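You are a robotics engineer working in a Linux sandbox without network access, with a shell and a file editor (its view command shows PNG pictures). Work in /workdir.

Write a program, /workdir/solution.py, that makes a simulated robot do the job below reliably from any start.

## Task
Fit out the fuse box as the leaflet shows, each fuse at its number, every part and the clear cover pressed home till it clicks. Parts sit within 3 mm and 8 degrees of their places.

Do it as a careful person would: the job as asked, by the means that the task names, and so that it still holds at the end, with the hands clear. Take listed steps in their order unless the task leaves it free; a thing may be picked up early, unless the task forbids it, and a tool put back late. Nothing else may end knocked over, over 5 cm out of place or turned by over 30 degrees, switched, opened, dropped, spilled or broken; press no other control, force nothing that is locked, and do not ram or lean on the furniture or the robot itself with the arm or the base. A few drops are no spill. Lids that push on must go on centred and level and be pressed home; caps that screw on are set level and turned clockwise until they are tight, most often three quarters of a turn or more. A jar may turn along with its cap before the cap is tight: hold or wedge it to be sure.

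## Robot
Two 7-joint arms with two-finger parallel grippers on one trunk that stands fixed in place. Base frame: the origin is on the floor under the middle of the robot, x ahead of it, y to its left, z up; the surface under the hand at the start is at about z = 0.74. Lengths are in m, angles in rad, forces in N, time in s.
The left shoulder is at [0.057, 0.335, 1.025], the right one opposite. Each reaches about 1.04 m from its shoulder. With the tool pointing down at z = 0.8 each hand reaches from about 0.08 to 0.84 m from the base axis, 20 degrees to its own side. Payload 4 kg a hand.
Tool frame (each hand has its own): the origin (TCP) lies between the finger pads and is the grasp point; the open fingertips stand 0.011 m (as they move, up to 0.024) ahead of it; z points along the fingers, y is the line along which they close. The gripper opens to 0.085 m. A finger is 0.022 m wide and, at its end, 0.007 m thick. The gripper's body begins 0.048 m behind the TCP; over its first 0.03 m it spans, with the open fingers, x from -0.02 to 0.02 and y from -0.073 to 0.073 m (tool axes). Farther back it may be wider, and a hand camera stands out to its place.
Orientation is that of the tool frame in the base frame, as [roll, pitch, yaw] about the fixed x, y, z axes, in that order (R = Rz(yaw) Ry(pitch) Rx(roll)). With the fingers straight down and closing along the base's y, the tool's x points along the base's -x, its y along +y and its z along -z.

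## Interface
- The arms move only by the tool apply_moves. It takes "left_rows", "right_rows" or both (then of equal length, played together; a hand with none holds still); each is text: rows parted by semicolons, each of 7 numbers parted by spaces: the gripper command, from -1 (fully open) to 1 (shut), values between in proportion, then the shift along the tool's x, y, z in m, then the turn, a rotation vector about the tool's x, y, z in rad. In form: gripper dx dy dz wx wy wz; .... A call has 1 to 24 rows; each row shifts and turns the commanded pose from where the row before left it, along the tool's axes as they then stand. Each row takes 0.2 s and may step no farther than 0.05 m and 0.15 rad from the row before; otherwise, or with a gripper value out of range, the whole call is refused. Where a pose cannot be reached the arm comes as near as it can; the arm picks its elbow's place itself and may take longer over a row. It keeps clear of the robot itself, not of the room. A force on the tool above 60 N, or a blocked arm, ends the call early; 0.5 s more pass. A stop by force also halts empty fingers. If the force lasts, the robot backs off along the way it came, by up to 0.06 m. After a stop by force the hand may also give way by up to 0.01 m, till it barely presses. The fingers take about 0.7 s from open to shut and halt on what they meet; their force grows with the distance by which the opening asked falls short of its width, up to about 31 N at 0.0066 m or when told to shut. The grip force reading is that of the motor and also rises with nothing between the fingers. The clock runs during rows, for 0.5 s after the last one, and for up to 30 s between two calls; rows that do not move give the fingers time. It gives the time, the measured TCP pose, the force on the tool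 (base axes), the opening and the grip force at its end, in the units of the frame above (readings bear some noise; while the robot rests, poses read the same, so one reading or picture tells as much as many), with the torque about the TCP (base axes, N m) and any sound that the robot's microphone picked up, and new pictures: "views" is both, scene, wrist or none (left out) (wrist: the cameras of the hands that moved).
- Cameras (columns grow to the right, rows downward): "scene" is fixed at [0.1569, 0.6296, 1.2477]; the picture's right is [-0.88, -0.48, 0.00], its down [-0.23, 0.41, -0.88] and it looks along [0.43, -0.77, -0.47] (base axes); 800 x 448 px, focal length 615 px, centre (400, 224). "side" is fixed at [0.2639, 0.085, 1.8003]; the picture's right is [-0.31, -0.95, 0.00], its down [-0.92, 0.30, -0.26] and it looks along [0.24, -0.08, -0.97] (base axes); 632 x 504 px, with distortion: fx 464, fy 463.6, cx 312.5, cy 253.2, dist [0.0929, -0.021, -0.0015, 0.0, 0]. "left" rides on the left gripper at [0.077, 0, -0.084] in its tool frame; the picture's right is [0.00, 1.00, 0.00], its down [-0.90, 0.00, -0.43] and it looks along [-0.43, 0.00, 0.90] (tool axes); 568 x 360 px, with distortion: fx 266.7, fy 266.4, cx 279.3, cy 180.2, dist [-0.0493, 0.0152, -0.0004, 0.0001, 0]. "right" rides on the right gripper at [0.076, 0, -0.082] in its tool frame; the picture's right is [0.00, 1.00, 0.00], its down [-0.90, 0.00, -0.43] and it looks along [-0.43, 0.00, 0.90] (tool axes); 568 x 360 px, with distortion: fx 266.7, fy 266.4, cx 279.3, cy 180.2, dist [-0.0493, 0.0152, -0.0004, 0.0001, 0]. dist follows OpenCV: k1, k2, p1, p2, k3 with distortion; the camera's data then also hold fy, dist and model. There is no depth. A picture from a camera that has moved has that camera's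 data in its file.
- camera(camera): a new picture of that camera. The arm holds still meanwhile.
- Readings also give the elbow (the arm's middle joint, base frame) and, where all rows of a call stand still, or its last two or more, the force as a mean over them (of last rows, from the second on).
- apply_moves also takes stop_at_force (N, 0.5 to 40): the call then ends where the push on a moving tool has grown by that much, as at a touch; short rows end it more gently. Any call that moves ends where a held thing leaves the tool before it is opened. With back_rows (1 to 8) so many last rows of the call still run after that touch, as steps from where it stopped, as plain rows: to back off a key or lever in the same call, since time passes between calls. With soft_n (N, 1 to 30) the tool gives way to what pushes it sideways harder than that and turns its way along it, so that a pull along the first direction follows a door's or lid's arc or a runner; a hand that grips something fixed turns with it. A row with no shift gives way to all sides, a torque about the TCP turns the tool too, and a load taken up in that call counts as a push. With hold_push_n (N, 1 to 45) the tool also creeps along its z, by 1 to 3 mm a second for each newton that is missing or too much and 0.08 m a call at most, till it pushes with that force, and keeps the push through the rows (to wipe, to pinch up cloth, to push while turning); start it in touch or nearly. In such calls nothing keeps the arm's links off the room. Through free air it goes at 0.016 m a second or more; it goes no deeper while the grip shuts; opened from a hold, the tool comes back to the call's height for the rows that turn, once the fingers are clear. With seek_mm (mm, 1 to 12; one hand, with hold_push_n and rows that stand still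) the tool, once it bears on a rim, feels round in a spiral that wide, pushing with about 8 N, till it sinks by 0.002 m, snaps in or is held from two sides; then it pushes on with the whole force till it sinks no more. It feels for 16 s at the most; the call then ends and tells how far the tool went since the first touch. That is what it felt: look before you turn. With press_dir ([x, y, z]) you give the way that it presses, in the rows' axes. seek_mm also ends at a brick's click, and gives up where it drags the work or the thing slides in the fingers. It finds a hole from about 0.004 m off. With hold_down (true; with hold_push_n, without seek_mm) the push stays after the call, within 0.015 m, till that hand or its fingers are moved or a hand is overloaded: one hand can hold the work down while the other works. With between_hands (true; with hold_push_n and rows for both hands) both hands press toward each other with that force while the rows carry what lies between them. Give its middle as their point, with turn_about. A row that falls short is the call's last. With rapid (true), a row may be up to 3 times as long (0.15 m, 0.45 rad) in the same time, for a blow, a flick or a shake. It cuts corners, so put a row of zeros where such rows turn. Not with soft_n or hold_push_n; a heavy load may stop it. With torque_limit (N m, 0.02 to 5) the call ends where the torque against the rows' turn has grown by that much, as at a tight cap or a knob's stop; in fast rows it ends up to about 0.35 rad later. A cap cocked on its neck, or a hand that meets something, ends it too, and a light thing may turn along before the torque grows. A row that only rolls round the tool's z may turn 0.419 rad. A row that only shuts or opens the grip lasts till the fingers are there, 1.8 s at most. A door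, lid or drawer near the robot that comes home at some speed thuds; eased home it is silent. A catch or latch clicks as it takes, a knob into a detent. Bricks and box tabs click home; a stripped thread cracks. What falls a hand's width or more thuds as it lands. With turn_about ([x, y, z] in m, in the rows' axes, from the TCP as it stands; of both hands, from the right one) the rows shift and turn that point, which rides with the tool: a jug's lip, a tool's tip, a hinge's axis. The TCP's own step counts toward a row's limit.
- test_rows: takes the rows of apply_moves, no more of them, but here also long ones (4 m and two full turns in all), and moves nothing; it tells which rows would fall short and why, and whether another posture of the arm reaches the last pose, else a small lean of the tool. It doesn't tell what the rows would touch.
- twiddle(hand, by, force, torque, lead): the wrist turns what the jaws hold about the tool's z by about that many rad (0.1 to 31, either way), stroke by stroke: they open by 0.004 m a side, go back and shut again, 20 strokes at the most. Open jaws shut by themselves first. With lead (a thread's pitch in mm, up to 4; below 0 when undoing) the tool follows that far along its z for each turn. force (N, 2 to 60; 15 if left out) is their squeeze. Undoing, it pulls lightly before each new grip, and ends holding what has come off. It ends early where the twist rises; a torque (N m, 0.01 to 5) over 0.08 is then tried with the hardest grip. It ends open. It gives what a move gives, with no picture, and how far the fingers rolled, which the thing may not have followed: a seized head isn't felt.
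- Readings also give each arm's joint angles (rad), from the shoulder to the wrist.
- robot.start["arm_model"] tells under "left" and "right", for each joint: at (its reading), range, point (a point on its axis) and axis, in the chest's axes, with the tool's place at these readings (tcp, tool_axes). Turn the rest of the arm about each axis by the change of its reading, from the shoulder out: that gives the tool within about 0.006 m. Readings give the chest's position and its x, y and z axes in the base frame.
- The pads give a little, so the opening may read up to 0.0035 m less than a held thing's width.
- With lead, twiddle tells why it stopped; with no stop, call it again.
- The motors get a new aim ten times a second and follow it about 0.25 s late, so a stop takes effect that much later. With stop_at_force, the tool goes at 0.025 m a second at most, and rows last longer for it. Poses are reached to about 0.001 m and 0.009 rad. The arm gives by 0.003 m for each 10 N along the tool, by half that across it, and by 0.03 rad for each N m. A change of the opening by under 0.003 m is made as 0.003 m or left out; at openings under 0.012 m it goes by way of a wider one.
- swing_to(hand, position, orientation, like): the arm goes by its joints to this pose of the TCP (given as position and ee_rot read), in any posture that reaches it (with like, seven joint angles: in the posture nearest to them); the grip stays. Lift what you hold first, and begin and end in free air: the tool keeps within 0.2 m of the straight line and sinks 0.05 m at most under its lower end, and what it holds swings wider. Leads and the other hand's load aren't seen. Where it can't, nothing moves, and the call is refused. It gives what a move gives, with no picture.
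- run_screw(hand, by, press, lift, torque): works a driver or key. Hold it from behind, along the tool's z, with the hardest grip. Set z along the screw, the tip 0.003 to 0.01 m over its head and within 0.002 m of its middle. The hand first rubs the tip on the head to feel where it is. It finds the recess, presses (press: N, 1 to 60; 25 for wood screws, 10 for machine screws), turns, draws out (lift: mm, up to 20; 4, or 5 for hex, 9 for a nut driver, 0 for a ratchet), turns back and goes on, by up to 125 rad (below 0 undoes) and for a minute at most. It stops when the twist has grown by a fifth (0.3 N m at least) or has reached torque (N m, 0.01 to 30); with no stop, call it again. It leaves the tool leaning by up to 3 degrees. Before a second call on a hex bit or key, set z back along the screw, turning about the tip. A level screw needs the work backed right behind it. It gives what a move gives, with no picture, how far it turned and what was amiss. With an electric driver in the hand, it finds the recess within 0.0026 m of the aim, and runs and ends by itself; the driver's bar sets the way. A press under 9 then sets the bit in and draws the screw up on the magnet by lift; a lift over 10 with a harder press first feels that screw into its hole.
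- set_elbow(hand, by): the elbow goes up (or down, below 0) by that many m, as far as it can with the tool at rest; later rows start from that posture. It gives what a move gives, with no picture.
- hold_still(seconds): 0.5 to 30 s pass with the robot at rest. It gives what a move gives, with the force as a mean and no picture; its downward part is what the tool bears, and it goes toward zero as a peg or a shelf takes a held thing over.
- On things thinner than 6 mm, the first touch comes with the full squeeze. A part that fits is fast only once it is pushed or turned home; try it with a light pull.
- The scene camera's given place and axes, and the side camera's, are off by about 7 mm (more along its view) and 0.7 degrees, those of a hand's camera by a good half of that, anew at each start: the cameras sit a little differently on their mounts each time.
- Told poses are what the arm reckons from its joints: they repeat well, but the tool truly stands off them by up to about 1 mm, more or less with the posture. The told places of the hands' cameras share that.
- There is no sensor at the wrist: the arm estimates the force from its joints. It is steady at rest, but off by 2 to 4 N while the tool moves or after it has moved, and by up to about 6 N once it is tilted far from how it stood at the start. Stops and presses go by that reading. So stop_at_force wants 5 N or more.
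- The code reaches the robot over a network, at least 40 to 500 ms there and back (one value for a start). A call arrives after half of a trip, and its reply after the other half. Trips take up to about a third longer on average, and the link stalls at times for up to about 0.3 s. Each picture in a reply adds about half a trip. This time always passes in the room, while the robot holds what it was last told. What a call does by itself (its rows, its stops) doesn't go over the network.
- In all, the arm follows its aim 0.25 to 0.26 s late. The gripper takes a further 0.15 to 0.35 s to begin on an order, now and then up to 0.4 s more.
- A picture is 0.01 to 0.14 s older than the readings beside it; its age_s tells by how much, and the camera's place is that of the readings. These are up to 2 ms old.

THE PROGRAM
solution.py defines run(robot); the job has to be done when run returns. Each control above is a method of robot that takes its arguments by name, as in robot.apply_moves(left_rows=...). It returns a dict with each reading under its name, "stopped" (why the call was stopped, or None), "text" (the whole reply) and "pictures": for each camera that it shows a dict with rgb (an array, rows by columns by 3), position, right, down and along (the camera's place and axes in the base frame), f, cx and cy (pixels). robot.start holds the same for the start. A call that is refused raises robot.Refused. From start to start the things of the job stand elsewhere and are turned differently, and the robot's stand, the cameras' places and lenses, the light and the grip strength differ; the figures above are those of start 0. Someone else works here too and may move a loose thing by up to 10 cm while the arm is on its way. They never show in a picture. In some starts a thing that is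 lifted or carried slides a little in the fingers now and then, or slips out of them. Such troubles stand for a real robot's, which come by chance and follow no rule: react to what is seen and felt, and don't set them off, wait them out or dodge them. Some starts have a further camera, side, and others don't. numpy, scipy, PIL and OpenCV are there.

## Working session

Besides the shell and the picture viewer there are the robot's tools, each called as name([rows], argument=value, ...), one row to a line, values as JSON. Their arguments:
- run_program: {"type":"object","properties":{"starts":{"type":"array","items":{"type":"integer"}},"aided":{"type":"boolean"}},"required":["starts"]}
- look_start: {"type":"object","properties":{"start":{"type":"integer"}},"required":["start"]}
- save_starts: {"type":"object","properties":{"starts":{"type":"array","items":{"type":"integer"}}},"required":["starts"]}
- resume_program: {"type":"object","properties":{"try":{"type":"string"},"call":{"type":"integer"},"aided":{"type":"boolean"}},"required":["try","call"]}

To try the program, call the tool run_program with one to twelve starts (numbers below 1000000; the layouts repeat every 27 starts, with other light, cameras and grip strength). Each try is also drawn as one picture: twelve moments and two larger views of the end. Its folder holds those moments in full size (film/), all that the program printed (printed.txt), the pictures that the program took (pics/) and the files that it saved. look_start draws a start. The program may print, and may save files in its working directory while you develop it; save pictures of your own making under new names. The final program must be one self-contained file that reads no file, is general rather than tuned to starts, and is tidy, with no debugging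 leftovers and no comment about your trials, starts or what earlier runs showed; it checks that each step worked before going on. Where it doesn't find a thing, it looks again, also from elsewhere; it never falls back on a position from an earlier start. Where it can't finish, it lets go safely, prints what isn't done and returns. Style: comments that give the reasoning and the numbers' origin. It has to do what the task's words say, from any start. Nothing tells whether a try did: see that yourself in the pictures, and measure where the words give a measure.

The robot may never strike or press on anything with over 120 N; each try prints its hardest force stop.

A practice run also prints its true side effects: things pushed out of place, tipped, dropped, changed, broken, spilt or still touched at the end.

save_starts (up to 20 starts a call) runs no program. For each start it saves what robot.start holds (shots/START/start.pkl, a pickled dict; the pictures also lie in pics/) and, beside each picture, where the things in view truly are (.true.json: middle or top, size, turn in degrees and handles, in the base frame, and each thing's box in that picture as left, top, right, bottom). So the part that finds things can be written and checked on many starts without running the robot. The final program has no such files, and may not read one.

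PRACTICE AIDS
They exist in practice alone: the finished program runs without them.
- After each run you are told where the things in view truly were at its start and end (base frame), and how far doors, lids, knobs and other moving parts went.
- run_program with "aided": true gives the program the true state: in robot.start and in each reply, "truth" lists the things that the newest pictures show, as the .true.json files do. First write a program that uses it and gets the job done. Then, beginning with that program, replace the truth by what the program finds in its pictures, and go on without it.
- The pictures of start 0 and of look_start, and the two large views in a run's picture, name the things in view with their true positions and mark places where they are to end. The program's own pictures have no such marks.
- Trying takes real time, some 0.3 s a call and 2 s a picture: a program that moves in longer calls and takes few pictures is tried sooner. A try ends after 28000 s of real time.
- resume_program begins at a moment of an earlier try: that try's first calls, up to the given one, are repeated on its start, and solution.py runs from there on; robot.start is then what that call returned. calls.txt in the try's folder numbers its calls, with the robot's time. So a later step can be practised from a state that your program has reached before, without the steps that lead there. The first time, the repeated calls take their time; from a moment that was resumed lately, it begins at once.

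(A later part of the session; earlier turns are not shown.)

```bash
cd /workdir; ls; wc -l src/*.py core.py solution.py; cat build.sh; cat dev.py; cat tmp/sim.py
```

```text
__pycache__
ba.py
build.sh
core.py
dev.py
ed.py
explib.py
inline.py
lg.py
mont.py
old
pics
runs
shots
sm.py
solution.py
src
start0
t1.py
t2.py
t3.py
t4.py
t_cal.py
tmp
tools.py
vis.py
xl.py
   167 src/a_base.py
   306 src/b_hand.py
   228 src/c_see.py
   102 src/d_box.py
   301 src/e_parts.py
   173 src/f_bench.py
   117 src/g_grips.py
   598 src/h_work.py
  1992 core.py
   159 solution.py
  4143 total
#!/bin/bash
cd /workdir; cat src/*.py > core.py
# development harness: logs every robot call to log.txt, pickles the views, keeps the tool's output short
import os
os.environ.setdefault('OMP_NUM_THREADS','1'); os.environ.setdefault('OPENBLAS_NUM_THREADS','1')
import sys,pickle,time,traceback,builtins,re
import core
from core import *
cv2.setNumThreads(1)
np.set_printoptions(suppress=True,precision=1,linewidth=200)
S=dict(n=0,F=None,clock=0,t0=time.time())
def log(*a):
    with open('log.txt','a') as f: builtins.print(*a,file=f)
def say(*a): log(f"## {S['n']} t={S['clock']:.0f} cpu={time.process_time():.0f} real={time.time()-S['t0']:.0f}",*a)
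core.print=say
def where():
    return '/'.join(f.name for f in traceback.extract_stack() if f.filename.endswith('core.py') and f.name not in('run','fit_out','attempt','persist','seat','move','order','view_from','view_of','<genexpr>','arrive','reach','look'))
class Proxy:
    def __init__(s,r): s.r=r; s.start=r.start; s.Refused=r.Refused
    def __getattr__(s,name):
        def call(**k):
            S['n']+=1
            try: r=getattr(s.r,name)(**k)
            except s.r.Refused as e: log(S['n'],where(),name,'REFUSED',str(e)[:200]); raise
            F=S['F']
            if name=='test_rows':
                if 'every row' not in r['text']: log(S['n'],where(),'no:',r['text'][:110].replace('\n','|'))
                return r
            S['clock']=r.get('clock',S['clock'])
            if S['clock']>S.get('cap',2600): raise RuntimeError('time cap')
            hn=k.get('hand') or k.get('camera') or ('left' if 'left_rows' in k else 'right'); h=getattr(F,hn)
            if name=='camera':
                B=F.bench or Bench(np.eye(4))
                pickle.dump(dict(pic=r['pictures'][hn],p=h.pose[:3,3],R=h.pose[:3,:3],w=h.opening,hand=hn,mount=h.mount.copy(),box=F.bench and F.bench.box,bias=h.bias,held=h.held,kind=h.kind and KINDS.index(h.kind),where=where(),truth=r.get('truth'),
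                    seated=[(KINDS.index(s.kind),s.home) for s in B.seated],loose=[(KINDS.index(p.kind),p.pose) for p in B.loose],leaflet=(B.leaflet.poses,B.leaflet.halves)),open(f"v{S['n']:04d}.pkl",'wb'))
                t=''
                if h.kind and r.get('truth'):
                    T=r['truth']; T=T['things'] if isinstance(T,dict) else T; P=h.pose@h.held; c=place(P,-Z*h.kind.pin_length/2)
                    q=min(T,key=lambda q:np.linalg.norm(q['centre']-c),default=None)
                    if q: t=f"truth-model {(q['centre']-c)*1e3} {q['name']} yaw {q.get('yaw')} tilt {q.get('tilt')} | model yaw {np.arctan2(P[1,0],P[0,0])/DEG:.0f} tilt {np.arccos(P[2,2].clip(-1,1))/DEG:.0f}"
                log(S['n'],where(),'look',t); return r
            opt={a:b for a,b in k.items() if a in('stop_at_force','hold_push_n')}
            heard=[l for l in r['text'].split('\n') if 'heard' in l]
            p=np.array(r[hn+'_position'])*1e3; extra=''
            if h.kind and ('insert' in where()):
                P=frame(p/1e3,Rotation.from_euler('xyz',r[hn+'_ee_rot']).as_rotvec())@h.held; extra=f"foot {place(inverse(F.bench.box)@P,-Z*h.kind.height/2)*1e3}"
            log(S['n'],f"{S['clock']:.0f}s",where(),hn[0],name if name!='apply_moves' else len(k[hn+'_rows'].split(';')),*opt.values(),p,f"w{r[hn+'_gripper_width']*1e3:.1f}",'F',np.array(r[hn+'_wrist_force']).round(),extra,*heard,(r['stopped'] or '')[8:90],
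                f"{np.array(r[hn+'_joint angles'])} el {r[hn+'_elbow'][2]:.2f}" if any(f.name in('reach','untwist') for f in traceback.extract_stack()) else '')
            return r
        return call
_init=Fitter.__init__
def init(self,robot): _init(self,robot); S['F']=self
Fitter.__init__=init
RN={id(None):'free',id(FLAT):'flat',id(UPRIGHT):'up',id(HEAD_DOWN):'down',id(ON_EDGE):'edge'}
def desc(p): return f"{p.kind.name} {p.middle*1e3} {RN[id(p.rest)]} head {turn_of(level_axes(p.pose))[2]/DEG:.0f} cant {cant(p.kind,p.pose)/DEG:.0f} q {p.quality:.2f} cr {int(p.crowded)}"+(f" roll {roll_of(p)/DEG:.0f}" if p.kind is FLASHER else '')
_notice=Bench.notice
def notice(self,views,*a,**k):
    old=list(self.loose); _notice(self,views,*a,**k)
    for p in old:
        if p not in self.loose: log('   gone',desc(p))
    for p in self.loose:
        if p not in old: log('   new',desc(p))
Bench.notice=notice
_track=Part.track
def track(self,view,bench):
    b=self.pose; r=_track(self,view,bench); log('   track',r,desc(self),'moved',(self.middle-b[:3,3])*1e3,f'{apart(b,self.pose)[1]/DEG:.1f}'); return r
Part.track=track
_settle=Bench.settle
def settle(self,part,views):
    r=_settle(self,part,views); log('   inspected',part.kind.name,'->',r and desc(r)); return r
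Bench.settle=settle
_fg=core.fetching_grips
def gdesc(part,T,o):
    l=inverse(level_pose(part))@T; a=np.abs(l[:3,1]).argmax()
    return f"axis {a} off {np.arccos(min(1,abs(l[a,1])))/DEG:.0f} lean {np.arccos(min(1,-T[2,2]))/DEG:.0f} tilt {np.arcsin(T[2,1])/DEG:.0f} open {o*1e3:.0f} tiplow {finger_shape(o).moved(T).corners()[:,2].min()*1e3:.1f} aside {place(inverse(T),part.middle)[0]*1e3:.0f}"
def fg(part,hand,*a):
    t=time.process_time(); G=_fg(part,hand,*a); S['G']=G; log('   grips',hand.name,len(G),G and f'{G[0][0]:.1f} '+gdesc(part,*G[0][1:]),f'{time.process_time()-t:.1f}s'); return G
core.fetching_grips=fg
_appr=Fitter.approach
def appr(self,hand,part,grips):
    T=_appr(self,hand,part,grips)
    if T is not None: log('   chosen',gdesc(part,T,hand.asked),'at',(T[:3,3]+hand.bias)*1e3)
    return T
Fitter.approach=appr
_fr=Fitter.first_reached
def fr(self,hand,options):
    r=_fr(self,hand,options)
    if r is not None and hand.kind and len(options[0])==3 and hand.kind in S.get('drop',[]):
        kind=hand.kind; S['drop'].remove(kind); rng=S.setdefault('rng',np.random.default_rng(start_no()))
        a,b=options[r][:2]; foot=lambda T:place(inverse(self.bench.box)@T@hand.held,-Z*kind.height/2)
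        u=rng.uniform(); goal=shifted(b,X*rng.uniform(-.03-foot(b)[0],0)*(u<.75))
        hand.move(goal); 
        if u>.9: hand.move(shifted(goal,-Z*.022))
        say('DROP',kind.name,foot(hand.pose)*1e3); at=(hand.pose@hand.held)[:3,3]; hand.let_go(.05)
        if kind in S.get('views',[]):
            T=hand.robot.camera(camera='right')['truth']; T=T['things'] if isinstance(T,dict) else T
            T=[t for t in T if t['name'].endswith(kind.name)]
            c=min((np.array(t['centre']) for t in T),key=lambda c:np.linalg.norm(c-at),default=at)
            for yaw,lean in((-180,-25),(-270,10),(-90,-55),(0,10),(-180,10)): self.view_of(hand,c,.18,yaw,lean)
        raise Setback('dropped on purpose',(kind,at))
    return r
Fitter.first_reached=fr
_tick=Bench.tick
def tick(self,step): _tick(self,step); say(step.kind.name,'is home')
Bench.tick=tick
def fetch_only(self,steps=None):
    if steps is not None: return []
    B=self.bench; odd=[p for p in B.loose if not p.lies_free and p.quality>.65 and p.middle[0]>.45 and p.kind is not COVER]; missing=[]
    for p in odd:
        kind=p.kind; at=p.middle.copy()
        def step():
            self.last_seen[kind]=at
            cands=[q for q in B.loose if q.kind is kind and np.linalg.norm(q.middle-at)<.09]
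            if not cands: B.notice(self.survey_view(at[:2]),wanted=kind); cands=[q for q in B.loose if q.kind is kind and np.linalg.norm(q.middle-at)<.09]
            if not cands: return False
            q=min(cands,key=lambda q:np.linalg.norm(q.middle-at))
            if q.needs_a_look:
                self.inspect(q); cands=[r for r in B.loose if r.kind is kind and r.inspected and np.linalg.norm(r.middle-q.middle)<.03]
                if not cands: return False
                q=cands[0]
            d=desc(q); self.fetch(q); say('fetched',d); return True
        if not self.persist(kind.name,step): say('MISSING',kind.name)
    return []
def start_no(): return int(os.getcwd().split('start')[-1])
def main(robot,steps=None):
    if steps is not None:
        ns=Fitter.next_step
        def next_step(self,allowed):
            for k,s in enumerate(self.bench.steps):
                if k not in steps: s.attempts=99
            return next((s for s in self.bench.steps if not s.done and s.attempts<allowed),None)
        Fitter.next_step=next_step
    try: core.run(Proxy(robot))
    except Exception: say(traceback.format_exc()); builtins.print(traceback.format_exc()[-400:])
    say('end')
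def resumed(robot,run,n):
    """A Fitter in the state that the try had at its picture n."""
    import glob
    P=Proxy(robot); m=pickle.load(open('/workdir/runs/036_start0/ik.pkl','rb')); P.start=dict({'arm_model':m['model'],'chest position':m['chest']},**P.start)
    F=Fitter(P); S['n']=n
    fs=[f for f in sorted(glob.glob(f'/workdir/runs/{run}/v*.pkl')) if int(f[-8:-4])<=n]
    for h in F.hands:
        for f in fs[::-1]:
            d=pickle.load(open(f,'rb'))
            if d['hand']==h.name: h.mount=d['mount'].copy(); h.bias=d['bias']; h.read(h.reply); h.asked=h.opening; break
    d=pickle.load(open(fs[-1],'rb')); B=F.bench=Bench(d['box']); B.leaflet=Shape(*d['leaflet'])
    for k,p in d['seated']: min((s for s in B.steps if s.kind is KINDS[k]),key=lambda s:apart(s.home,p)[0]).done=True
    for k,pose in d['loose']:
        p=Part.__new__(Part); p.kind=KINDS[k]; p.pose=pose; p.inspected=False; p.views=[]; p.quality=.8; p.area=1e-4; p.score=1e-4
        p.rest=UPRIGHT if abs(pose[2,2])>.9 else FLAT if abs(pose[2,1])>.9 or p.kind is FLASHER else None
        p.crowded=p.kind.shape.gaps(p.pose,(RACKS+HARDWARE).moved(B.box))[0]<3*MM; B.loose.append(p)
    if d['kind'] is not None:
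        h=getattr(F,d['hand']); h.kind=KINDS[d['kind']]; h.held=d['held']; h.asked=0
    return F
import sys; sys.path.insert(0,'/workdir')
from xl import *
import core
M=pickle.load(open('/workdir/runs/036_start0/ik.pkl','rb'))
class Rob:
    """kinematics only"""
    Refused=KeyError
    def __init__(s):
        s.arms={n:Arm(M['model'][n],M['chest']) for n in('left','right')}; s.j={n:Arm.EASY.copy() for n in s.arms}; s.w=dict(left=.085,right=.085)
        s.start=dict(s.rep(),**{'arm_model':M['model'],'chest position':M['chest']}); s.rows=0; s.swings=0
    def rep(s):
        r=dict(text='',stopped=None)
        for n,a in s.arms.items():
            T=a.posed(s.j[n])[0]; r.update({n+'_position':T[:3,3],n+'_ee_rot':Rotation.from_matrix(T[:3,:3]).as_euler('xyz'),n+'_gripper_width':s.w[n],n+'_joint angles':s.j[n]})
        return r
    def test_rows(s,**k): return dict(text='every row is in reach')
    def apply_moves(s,**k):
        for n,a in s.arms.items():
            if n+'_rows' in k:
                T=a.posed(s.j[n])[0]
                for row in k[n+'_rows'].split(';'):
                    v=np.array(row.split(),float); T=T@frame(v[1:4],v[4:]); j=a.after(s.j[n],[T],9); s.rows+=1
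                    if j is not None: s.j[n]=j
        return s.rep()
    def swing_to(s,hand,like,**k): s.j[hand]=np.array(like); s.swings+=1; return s.rep()
def fitter(bx,by):
    R=Rob(); F=Fitter(R); F.bench=Bench(frame((bx,by,.771))); return R,F
def setj(F,R,j,n='right'): R.j[n]=np.array(j,float); getattr(F,n).read(R.rep())
```

```bash
cd /workdir; cat src/h_work.py
```

```text
# ---------------------------------------------------------------- the job

DOWN = 2.5 * MM     # a part that is home reads within 1.7 mm of its height; one in its funnel, 3.5 mm higher
GONE = -4.5 * MM    # a part that has fallen over is at least 6 mm lower
ATTEMPTS = 10


class Fitter:
    """Does the job. Either hand fetches a part and lays it in front of the box with its pins to the
    left; the right hand picks it up from there and puts it in."""

    def __init__(self, robot):
        self.left, self.right = self.hands = Hand(robot, "left"), Hand(robot, "right")
        self.bench = None
        self.last_seen = {}         # for each kind, where a search begins
        self.setbacks = 0           # how many attempts in a row have failed
        self.failed = []            # tool poses of the grips that did not bring their part away

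    # ------------------------------------------------------------ getting about

    def obstacles(self, hand, but=None):
        other = self.right if hand is self.left else self.left
        unknown = Shape.spans(((150, 1200), (-900, 900), (700, 800)))     # nothing loose is 60 mm tall
        known = unknown if self.bench is None else self.bench.fixtures() + self.bench.clutter(but)
        return known + other.shape().moved(other.pose)

    def hands_for(self, point):
        """Both hands, the better one for this point first. The right one does all that it reaches with ease."""
        easy = np.linalg.norm((point - self.right.shoulder)[:2]) < 0.62
        return (self.right, self.left) if easy or point[1] < 0 else (self.left, self.right)

    def arrive(self, hand, goal, then=()):
        """Brings the hand to the goal, with the other one out of the way. Gives whether it could."""
        if not hand.in_reach(np.array([goal, *then])).all():
            return False
        for other in self.hands:
            if other is not hand and not other.kind and not other.at(other.rest):
                other.park(self.obstacles(other))
        obstacles = self.obstacles(hand)
        return hand.shape().gaps(goal, obstacles)[0] > 2 * MM and hand.reach(goal, obstacles, then)

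    def first_reached(self, hand, options):
        """Tries the options, each a goal and the poses after it, and again with the arm untwisted."""
        for _ in range(2):
            for number, (goal, *then) in enumerate(options):
                if self.arrive(hand, goal, then):
                    return number
            hand.park(self.obstacles(hand))
        return None

    def park(self):
        for hand in self.hands:
            hand.park(self.obstacles(hand))

    # ------------------------------------------------------------ looking

    def view_from(self, hand, goal):
        """A list with the picture from that tool pose, or an empty one. Shut fingers would hide its middle."""
        hand.asked = FULL_OPENING
        return [hand.look()] if self.arrive(hand, goal) else []

    def view_of(self, hand, target, distance, yaw, lean):
        """The same for a target and a side (degrees, for the right hand; mirrored for the left)."""
        return self.view_from(hand, looking_at(target, distance, -hand.side * yaw * DEG, lean * DEG))

    def find_box(self):
        """Finds the box, and with it calibrates both cameras."""
        self.park()
        for x, y in grid((0.58, 0.43, 0.7), (-0.05, 0.15, -0.25)):
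            views = self.view_of(self.right, np.array([x, y, TABLE]), 0.32, -180, -30)
            match, box = spot_box(*views) if views else (0, None)
            if match > 0.45:        # the box matches by 0.55 to 0.7, anything else by 0.35 at most
                break
        else:
            raise Setback("it is not to be found")
        rough = frame(np.r_[box[:2, 3], TABLE + BOX_HEIGHT], turn_of(box))
        for hand in (self.right, self.left):
            views = []
            for distance in (0.19, 0.24):
                for yaw, lean in ((-270, 20), (-270, -10), (-180, -25), (-180, -50), (-90, -45), (-90, -10), (0, -5)):
                    views += self.view_of(hand, place(rough, (0.035, -0.04, 0)), distance, yaw, lean)
                box = calibrate(hand, views, rough)
                if box is not None:
                    break
                hand.park(self.obstacles(hand))
            else:
                raise Setback("too few pictures show it clearly")
            self.bench = self.bench or Bench(box)
            rough = frame(np.r_[box[:2, 3], TABLE + BOX_HEIGHT], turn_of(box))
            hand.bias = hand.bias + box[:3, 3] - self.bench.box[:3, 3]
            hand.read(hand.reply)

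    def survey_view(self, spot, again=False):
        """A picture from 0.3 m above the spot, by the hand on that side; the second time from elsewhere."""
        hand = self.hands_for(np.r_[spot, TABLE])[0]
        sides = [(-180, -22), (-180, -40), (-90, -25)] if spot[0] > 0.5 else [(-90, -25), (0, -20), (-180, -10)]
        for yaw, lean in sides[again:]:
            views = self.view_of(hand, np.r_[spot, TABLE], 0.3, yaw, lean)
            if views:
                break
        return views

    def survey(self):
        """Finds the leaflet and the loose parts."""
        views = []
        for spot in ((0.58, 0.12), (0.75, 0.12), (0.75, 0.36), (0.58, 0.36), (0.4, 0.36), (0.4, 0.12), (0.4, -0.1), (0.4, -0.33),
                     (0.4, -0.56), (0.58, -0.56), (0.75, -0.56), (0.75, -0.33), (0.58, -0.33), (0.58, -0.1), (0.75, -0.1)):
            views += self.survey_view(spot)
        if not self.bench.find_leaflet(views):
            for spot in grid([0.78], (-0.25, 0, 0.25)):
                views += self.survey_view(spot, again=True)
            self.bench.find_leaflet(views)
        self.bench.loose = []
        self.bench.notice(views)

    def locate(self, kind):
        """A loose part of this kind whose pose can be relied on. If none is known, the whole table is
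        searched twice, from different sides and beginning where one was last seen."""
        spots = grid((0.36, 0.48, 0.6, 0.74), np.arange(-0.6, 0.5, 0.2))
        last = self.last_seen.get(kind, self.right.rest[:3, 3])[:2]
        spots = [last, *spots[np.linalg.norm(spots - last, axis=1).argsort()]]

        def candidates():
            return [part for part in self.bench.loose if part.kind is kind
                    and not (part.needs_a_look and any(np.linalg.norm(part.middle - at) < 0.012 for at in refuted))]

        def remoteness(part):       # one that lies on the box has to come away first
            return np.linalg.norm(part.middle[:2] - last) - 0.3 * part.quality - (part.middle[2] > TABLE + 0.025)

        for again in (False, True):
            refuted = []
            for number, spot in enumerate(spots):
                # A twin that is not accounted for may have fallen onto the box, so it is sought nearby first.
                count = 1 if again or number > 4 else self.bench.unseated.count(kind)
                while len(parts := sorted(candidates(), key=remoteness)[:count]) == count:
                    unsure = [part for part in parts if part.needs_a_look]
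                    if not unsure:
                        return parts[0]
                    refuted.append(unsure[0].middle)
                    self.inspect(unsure[0])
                if number != 4 or kind is COVER or not self.grope(kind, last, np.inf if again else 0.06):
                    self.bench.notice(self.survey_view(spot, again), wanted=kind)
        return None

    def inspect(self, part):
        """Looks at the part closely from three sides."""
        middle, views = part.middle, []
        hand = self.hands_for(middle)[0]
        sides = [*grid(np.arange(-315, 1, 45), (10, -55)), (-180, -25), (-90, -25), (-180, -45), (-135, -40), (-225, -40)]
        goals = [looking_at(middle, 0.18, yaw * DEG, lean * DEG) for yaw, lean in sides]
        screen = self.bench.fixtures() + self.bench.clutter(*self.bench.rivals(part))
        goals = [goal for goal in goals if not screen.hides(middle[None] + 2 * MM * Z, (goal @ CAMERA)[:3, 3])[0]] or goals
        if part.kind is FLASHER:        # its blades show from that end and from the sides only
            goals = [goal for goal in goals if (goal @ CAMERA)[:3, 2] @ part.pose[:3, 2] > -0.25]

        def likeness(goal):
            # The first view is to face the pins or the cover's side, each further one to differ from those before.
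            sight = (goal @ CAMERA)[:3, 2]
            first = np.cross(part.pose[:3, 1], Z) if part.kind is COVER else part.pose[:3, 2]
            alike = max((sight @ view.pose[:3, 2] for view in views), default=-sight @ first)
            return alike + 0.03 * apart(goal, hand.pose)[1]

        while goals and len(views) < 3:
            views += self.view_from(hand, goals.pop(np.argmin([likeness(goal) for goal in goals])))
        self.bench.settle(part, views)

    # ------------------------------------------------------------ picking up and putting down

    def approach(self, hand, part, grips):
        """Brings the open hand before the first of the grips that it can reach, and looks at the part
        from there. Gives that grip, as the part now lies."""
        hand.asked = grips[0][1]
        number = self.first_reached(hand, [(tool @ BACK_OFF, tool) for tool, _ in grips])
        if number is None:
            return None
        tool, opening = grips[number]
        self.failed.append(tool)        # till it has worked
        hand.move(tool @ BACK_OFF, opening=opening)
        view, before = hand.look(), part.pose
        self.last_seen[part.kind] = part.middle
        if not part.track(view, self.bench):
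            part.doubt()
            raise Setback("it does not lie as was thought")
        tool = part.pose @ inverse(before) @ tool
        self.bench.notice([view], part)        # its neighbours may have been moved
        if hand.shape().gaps(tool, self.bench.clutter(part))[0] < -2 * MM:
            raise Setback("something has come in the way")
        part.doubt()        # from here on the fingers may shift it
        return tool

    def take(self, hand, part):
        """Shuts the fingers on the part, checks that they hold it, notes how it sits in them and lifts it."""
        kind = part.kind
        give = (6 if kind is COVER else 3.5) * MM       # the pads give, and a cover on its side is 4 mm narrower
        hand.move(opening=0)
        pose, level = (inverse(hand.pose) @ pose for pose in (part.pose, level_pose(part)))
        axis = np.abs(level[1, :3]).argmax()
        squaring = np.cross(level[:3, axis] * np.sign(level[1, axis]), Y)
        # The squeeze turns the part square to the pads, or some of the way: the opening tells how far,
        # and whether a pad has passed over the pins.
        for shape, share in itertools.product((kind.shape, kind.body), (1, 0.75, 0.5, 0.25, 0)):
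            turn = frame(pose[:3, 3], squaring * share) @ frame(-pose[:3, 3])
            spans = place(turn @ level, shape.corners())[:, 1]
            if -give < hand.opening - np.ptp(spans) < 2 * MM:
                break
        else:
            hand.move(opening=max(np.ptp(spans), hand.opening) + SIDE_ROOM)
            raise Setback("the fingers did not close on it as planned")
        hand.kind, hand.held = kind, shifted(turn @ pose, -Y * (spans.min() + spans.max()) / 2)
        hand.taken_at = hand.pose
        hand.draw_up(0.045)
        self.bench.loose.remove(part)
        self.failed.pop()

    def fetch(self, part):
        """Takes the part wherever it lies and lays it ready for the right hand."""
        obstacles, plans = self.bench.clutter(part) + self.bench.furniture(), []
        for hand in self.hands_for(part.middle):
            grips = fetching_grips(part, hand, obstacles, self.failed)
            plans += [(grips[0][0] + 1.5 * len(plans), hand, grips)] if grips else []
        for _, hand, grips in sorted(plans, key=lambda plan: plan[0]):
            tool = self.approach(hand, part, [grip[1:] for grip in grips])
            if tool is not None:
                break
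        else:
            part.doubt()
            raise Setback("no hand can get at it")
        over = shifted(tool, Z * 2 * MM)
        hand.move(over @ frame(-Z * min(0.025, part.kind.radius)))
        # Open fingers that straddle a rack meet nothing, and must not sink so far that they shut on it.
        lower, fixtures = frame(np.outer(np.arange(1, 6), -Z * MM)) @ tool, self.bench.fixtures()
        stopped = finger_shape(hand.opening).grown((-2 * MM, -2 * MM, 0)).gaps(lower, fixtures) < 0
        clear = finger_shape(hand.opening, 0).gaps(lower, self.bench.furniture()) > MM
        if not hand.touch_down(tool, over, farther=np.cumprod(stopped | clear).sum() * MM):
            raise Setback("the fingers met something on the way down")
        self.take(hand, part)
        self.lay_down(self.hand_over(hand) if part.kind is COVER and cant(COVER, part.pose) > 60 * DEG else hand)

    def hand_over(self, giver):
        """Rights a cover that has fallen over. It is held out with its top toward the other hand, which takes
        it beside the first. Both hands lean by as much. Gives the hand that has it now."""
        taker = self.left if giver is self.right else self.right
        shown = frame((0.42, 0, 0.88), -X * taker.side * np.arccos(np.clip(-giver.held[2, 2], -1, 1)) / 2)
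        tools = shown @ frame(turn=np.outer((1, -1), Z * np.pi / 2)) @ inverse(giver.held)
        if self.first_reached(giver, [(tool,) for tool in tools]) is None:
            raise Setback("the arm cannot hold it out")
        pose, taker.asked = giver.pose @ giver.held, COVER.width + 4 * SIDE_ROOM
        tools = [pose @ frame(Y * end) @ seating_grip(COVER) @ turn
                 for end in (0.05, -0.05) for turn in (np.eye(4), HALF_TURN)]
        room = (finger_shape(taker.asked, COVER.width) + HAND_BODY).gaps(
            tools, (finger_shape(giver.opening) + HAND_BODY).moved(giver.pose))
        tools = [tools[k] for k in np.argsort(-room) if room[k] > 5 * MM]
        number = self.first_reached(taker, [(tool @ BACK_OFF, tool) for tool in tools])
        if number is None:
            raise Setback("the other arm cannot take it over")
        taker.move(tools[number] @ BACK_OFF)
        taker.move(tools[number], step=4 * MM, stop_at_force=8)
        taker.move(opening=0)
        taken = abs(taker.opening - COVER.width) < 6 * MM
        if taken:
            taker.kind, taker.held, taker.taken_at = COVER, inverse(taker.pose) @ pose, taker.pose
            giver.kind = giver.held = None
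        free = giver if taken else taker
        free.move(opening=COVER.width + 2 * SIDE_ROOM)
        free.move(free.pose @ BACK_OFF)
        if not taken:
            raise Setback("the other hand did not get hold of it")
        return taker

    def grope(self, kind, near, within):
        """Feels for a part that can't be seen against the box: the fingers shut over one free patch of it
< truncated lines 274-322 >
...eans(kind, hand.held),
                                                                     (0, -90, 90, 180)):
            tool = pointing_down((0, 0, 0), 0, lean)
            pose = tool @ hand.held
            tool = stage @ frame(turn=Z * turn * DEG) @ inverse(frame(pose[:3, 3]) @ level_axes(pose)) @ tool
            bearing = finger_shape(hand.opening) + kind.shape.moved(hand.held)
            low = bearing.moved(tool).corners()[:, 2].min()
            if kind is FLASHER and cant(kind, pose) < 10 * DEG:
                low = min(finger_shape(hand.opening).moved(tool).corners()[:, 2].min(), stage[2, 3] - kind.width / 2)
            tool = shifted(tool, Z * (self.bench.table - low))
            options.append((cost + effort + 5 * (turn != 0), tool))
        things = self.bench.clutter() + self.bench.furniture()
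        tools = [tool for _, tool in sorted(options, key=lambda option: option[0])
                 if hand.in_reach(tool) and shape.gaps(tool, things)[0] > 8 * MM][:24] + [hand.taken_at]
        number = self.first_reached(hand, [(shifted(tool, Z * 0.03), tool) for tool in tools])
        if number is None:
            raise Setback("there is no place to put it down")
        hand.move(shifted(tools[number], Z * 6 * MM))
        hand.touch_down(tools[number])
        self.last_seen[kind] = (hand.pose @ hand.held)[:3, 3]
        hand.let_go(0.055)
        self.bench.notice([hand.look()])

    def roll(self, part):
        """Rolls the flasher under the shut fingertips till its blades are level. Gives False where there is no room."""
        hand, kind = self.right, part.kind
        # Its top travels twice as far as its axis, and it runs on by a tenth. The tips' width lasts for 70 degrees.
        way = np.clip(0.9 * roll_of(part), -70 * DEG, 70 * DEG) * kind.width * np.cross(part.pose[:3, 2], Z)
        top = part.middle + Z * (kind.width / 2 + tip_reach(0)) - way / 4
        tools = pointing_down(top, turn_of(level_axes(part.pose))[2]) @ np.array([np.eye(4), HALF_TURN])
        rolled, hand.asked = shifted(part.pose, way / 2), 0
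        if kind.shape.gaps(rolled, self.bench.clutter(part) + self.bench.furniture())[0] < 4 * MM:
            return False
        number = self.first_reached(hand, [(shifted(tool, Z * 0.02), tool, shifted(tool, way)) for tool in tools])
        if number is None:
            return False
        part.doubt()
        hand.move(shifted(tools[number], Z * 4 * MM))
        hand.push(7, steer=0)
        hand.push(7, shifted(hand.pose, way), steer=0)
        hand.rise(0.04)
        part.pose = rolled
        return True

    def ready_grip(self, part):
        """The tool's pose and opening for the seating grip, or None where the part doesn't lie ready for that."""
        kind, axes = part.kind, level_axes(part.pose)
        axes = axes @ HALF_TURN if kind is COVER and axes[1, 1] < 0 else axes
        tool, opening = ready_pose(kind, part.middle, axes) @ seating_grip(kind), kind.width + 2 * SIDE_ROOM
        things = self.bench.clutter(part) + self.bench.furniture()
        room = (finger_shape(opening, kind.width) + HAND_BODY).gaps([tool, tool @ BACK_OFF], things).min()
        headed = kind is COVER or -50 * DEG < turn_of(axes)[2] < 10 * DEG
        return (tool, opening) if part.lies_free and headed and room > 2 * MM and self.right.in_reach(tool, 0.02) else None

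    def pick(self, part, grip):
        """Takes the part in the seating grip. Gives False, and leaves it, where the arm cannot get there."""
        hand, kind = self.right, part.kind
        tool = self.approach(hand, part, [grip])
        if tool is None:
            return False
        hand.move(shifted(tool, Z * 6 * MM))
        if kind is COVER:
            hand.move(tool)
        elif not hand.touch_down(tool):
            raise Setback("the fingers met something on the way down")
        self.take(hand, part)
        if kind is not COVER:       # the fingertips' corners and the part's side were both on the table
            corner = place(hand.taken_at, (-PAD_HALF_WIDTH, 0, tip_reach(kind.width)))
            pose = hand.taken_at @ hand.held
            hand.held = inverse(hand.taken_at) @ shifted(pose, Z * (corner[2] + kind.thickness / 2 - pose[2, 3]))
        return True

    # ------------------------------------------------------------ putting in

    def way_in(self, home):
        """The tool's pose for the held part at home. Of the two ways round, the one with the camera
        to the right and toward the robot is taken, unless the hand has no room there."""
        hand, kind = self.right, self.right.kind
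        # The fingers count as thicker, so that they can't straddle a neighbour: they would pull it out.
        shape = finger_shape(kind.width, kind.width - 10 * MM) + HAND_BODY.grown(4 * MM)
        tools = sorted(np.array([home, home @ HALF_TURN]) @ inverse(hand.held), key=lambda tool: tool[:2, 0].sum())
        tips = place(home, -Z * (kind.height / 2 + kind.pin_length))
        # At the end of its reach the hand leans up to a fifth less, and the part goes in tilted by as much.
        for tool, share in itertools.product(tools, (0, 0.1, 0.2)):
            tool = frame(tips, tipping(tool, -Z) * share) @ shifted(tool, -tips)
            if hand.in_reach(tool, 3 * MM) and shape.gaps(tool, self.obstacles(hand))[0] > -3 * MM:
                return tool
        raise Setback("the hand has no room at the socket")

    def insert(self, step, tool):
        """Pushes the held part into its socket till it clicks, or as far as the grip allows."""
        hand, kind, home = self.right, step.kind, step.home
        travel = 7 * MM if kind is COVER else kind.pin_length       # from the first touch to home
        # The part is turned upright before the box, where there is room.
        over = shifted(tool, Z * (travel + 0.03))
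        before = shifted(over, X * (self.bench.box[0, 3] - 0.11 - home[0, 3]))
        hand.clicked = False
        if self.first_reached(hand, [(before, over, tool)]) is None:
            raise Setback("the arm cannot reach the socket")
        if kind in FUSES.values() and has_shifted(hand.look(), kind, hand.pose @ hand.held):
            raise Setback("it has shifted in the fingers")
        if not self.arrive(hand, over, [tool]):
            raise Setback("the arm cannot reach the socket")

        def wiggle(force, turn=0):
            middle = frame(home[:3, 3], Z * turn * DEG) @ shifted(hand.pose, -home[:3, 3])
            swing = np.minimum(2 * MM, kind.size / 6)      # a thin part would twist in the fingers
            hand.push(force, *[shifted(middle, swing * way) for way in compass(12)], middle)

        def height():
            return hand.pose[2, 3] - tool[2, 3]

        # The sockets' funnels catch pins that come 1.3 mm off, so places that far round the middle are tried too.
        for number, aside in enumerate([0 * X, *1.5 * MM * compass(3, RANDOM.uniform(0, 2 * np.pi))]):
            aim = shifted(tool, aside - 0.5 * MM * X + Z * (travel + 3.5 * MM))
            if not hand.move(aim, step=0.01, stop_at_force=10) and height() > travel + 6 * MM:
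                step.blocked = True
                hand.rise(0.02)
                hand.move(before)
                raise Setback("something lies on the socket")
            hand.move(aim)      # a second, short move takes up what friction left of the first
            hand.push(7, steer=0)
            hand.push(kind.force)
            for turn in (0, 4, 4, -12, -4) if kind is FLASHER else (0,):      # its blades' direction is known least well
                if not hand.clicked:
                    wiggle(kind.force, turn)
            if not hand.clicked and height() < 0.75 * travel:
                wiggle(1.4 * kind.force)
            # Pins that stand beside the slot let the hand sink too, as the part keels over in the fingers.
            astray = np.linalg.norm((hand.pose - tool)[:2, 3]) > 3 * MM
            if hand.clicked or number > 0 and height() < DOWN and not astray:
                return
            hand.rise(travel + 0.01 - height())
            if astray:
                break
        hand.move(over, before)
        raise Setback("it does not go in")

    def press(self, step):
        """Presses on the part's top with the shut fingertips, harder if it hasn't clicked or isn't down.
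        Gives how much higher than at home the top was felt."""
        hand, top, tools = self.right, place(step.home, Z * step.kind.height / 2), []
        yaws = sorted((90, -90), key=lambda yaw: apart(pointing_down(top, yaw * DEG), hand.pose)[1])
        for lean, yaw in grid((0, 12, 24), yaws):       # for far sockets the hand leans toward the robot
            tool = frame(turn=-Y * lean * DEG) @ pointing_down((0, 0, 0), turn_of(self.bench.box)[2] + yaw * DEG)
            edges = place(tool, grid([0], (-TIP_THICKNESS, TIP_THICKNESS), [tip_reach(0)]))
            tools.append(shifted(tool, top - edges[edges[:, 2] < edges[:, 2].min() + MM].mean(0)))
        tools = [tool for tool in tools if hand.in_reach(tool, 5 * MM)]
        hand.asked = 0
        number = self.first_reached(hand, [(shifted(tool, Z * 0.025), tool) for tool in tools])
        if number is None:
            raise Setback("the arm cannot reach it to press it")
        for force in (16, 30, 30):
            hand.move(shifted(tools[number], Z * 6 * MM))
            hand.push(force)
            excess = hand.pose[2, 3] - tools[number][2, 3]
            hand.rise(0.045 - min(excess, 0))
            if hand.clicked and excess < DOWN or excess < GONE:
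                break
        return excess

    def take_back(self, kind, tool, held):
        """Takes hold of the part again as it was held, and draws it out of its socket."""
        hand = self.right
        hand.asked = kind.width + 2 * 4 * MM
        hand.move(*sweep(hand.pose, shifted(tool, Z * 0.04)))
        hand.move(tool, step=4 * MM, stop_at_force=7)
        hand.move(opening=0)
        if abs(hand.opening - kind.width) < 3 * MM:
            hand.kind, hand.held = kind, held
            hand.draw_up(0.05)
        else:
            hand.let_go(0.05)

    def put_in(self, step):
        """Brings the step's part to its socket and leaves it there."""
        hand, kind = self.right, step.kind
        for number in range(6):
            part = self.locate(kind)
            if part is None:
                step.attempts += ATTEMPTS // 2
                self.survey()       # afresh, in case it has passed for something else
                raise Setback("it is not to be found")
            grip = self.ready_grip(part)
            # Blades that lie far from level are hard to make out, and would need the hand to lean out of its reach.
            if grip and number < 4 and abs(roll_of(part)) > 22 * DEG and self.roll(part):
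                continue
            if grip and self.pick(part, grip):
                break
            self.fetch(part)
        else:
            raise Setback("it will not lie ready")
        tool, held = self.way_in(step.home), hand.held
        try:
            self.insert(step, tool)
        except Setback as setback:
            # A part that has slipped right over its socket may stand in it, and need only the press.
            if setback.lost and np.linalg.norm((setback.lost[1] - step.home[:3, 3])[:2]) < 8 * MM:
                step.grip = tool, held
            raise
        step.grip = tool, held
        hand.let_go(kind.height)

    def seat(self, step):
        """One attempt at getting the step's part home."""
        if step.blocked:
            step.blocked = False
            self.grope(step.kind, step.home[:2, 3], 0.045)
        if step.grip is None:
            self.put_in(step)
        excess = self.press(step)
        (tool, held), step.grip = step.grip, None
        if not (self.right.clicked and GONE < excess < DOWN):
            if excess > GONE:
                self.take_back(step.kind, shifted(tool, Z * excess), held)
            raise Setback("it did not click home", (step.kind, step.home[:3, 3]))
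        self.bench.tick(step)
        self.failed = []

    def recheck(self):
        """Wherever a catch was heard to let go, presses the parts round that place and feels if they are home."""
        for hand in self.hands:
            while hand.pops and COVER in self.bench.unseated:
                for step in self.bench.seated:
                    self.right.clicked = True
                    if np.linalg.norm((hand.pops[0] - step.home[:3, 3])[:2]) < 0.04 and not GONE < self.press(step) < DOWN:
                        step.done = False
                        raise Setback(f"the {step.kind.name} has come out", (step.kind, step.home[:3, 3]))
                hand.pops.pop(0)

    # ------------------------------------------------------------ the whole job

    def attempt(self, name, action, *arguments):
        """Gives whether the action went through. It begins with the hands empty and clear of the work."""
        try:
            for hand in self.hands:
                if hand.pose[2, 3] < 0.83:
                    (hand.draw_up if hand.kind else hand.rise)(0.04)
                if hand.kind:
                    self.lay_down(hand)
            if self.setbacks > 1:       # from another posture, what failed twice may work
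                self.park()
            self.recheck()
            action(*arguments)
            self.setbacks = 0
        except (Setback, ValueError) as setback:       # the latter where a fit had nothing to go by
            print(f"{name}: {setback}")
            self.setbacks += 1
            if getattr(setback, "lost", None):
                self.last_seen.update([setback.lost])
        return self.setbacks == 0

    def persist(self, name, action):
        return any(self.attempt(name, action) for _ in range(ATTEMPTS))

    def next_step(self, allowed):
        """The first step that is open and has attempts left. The cover stays off while a fuse is missing."""
        fuses_in = not set(FUSES.values()) & set(self.bench.unseated)
        return next((step for step in self.bench.steps if not step.done and step.attempts < allowed
                     and (fuses_in or step.kind is not COVER)), None)

    def fit_out(self):
        for allowed in (ATTEMPTS, 2 * ATTEMPTS):     # a part that was hemmed in or hidden may lie free later
            while step := self.next_step(allowed):
                step.attempts += 1
                self.attempt(step.kind.name, self.seat, step)


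def run(robot):
    fitter = Fitter(robot)
    if fitter.persist("fuse box", fitter.find_box) and fitter.persist("survey", fitter.survey):
        fitter.fit_out()
        names = ", ".join(kind.name for kind in fitter.bench.unseated)
        print(f"Not fitted: {names}." if names else "All parts are fitted and have clicked home.")
    else:
        print("Nothing is fitted: the fuse box and its parts could not be made out.")
    fitter.persist("parking", fitter.park)
```

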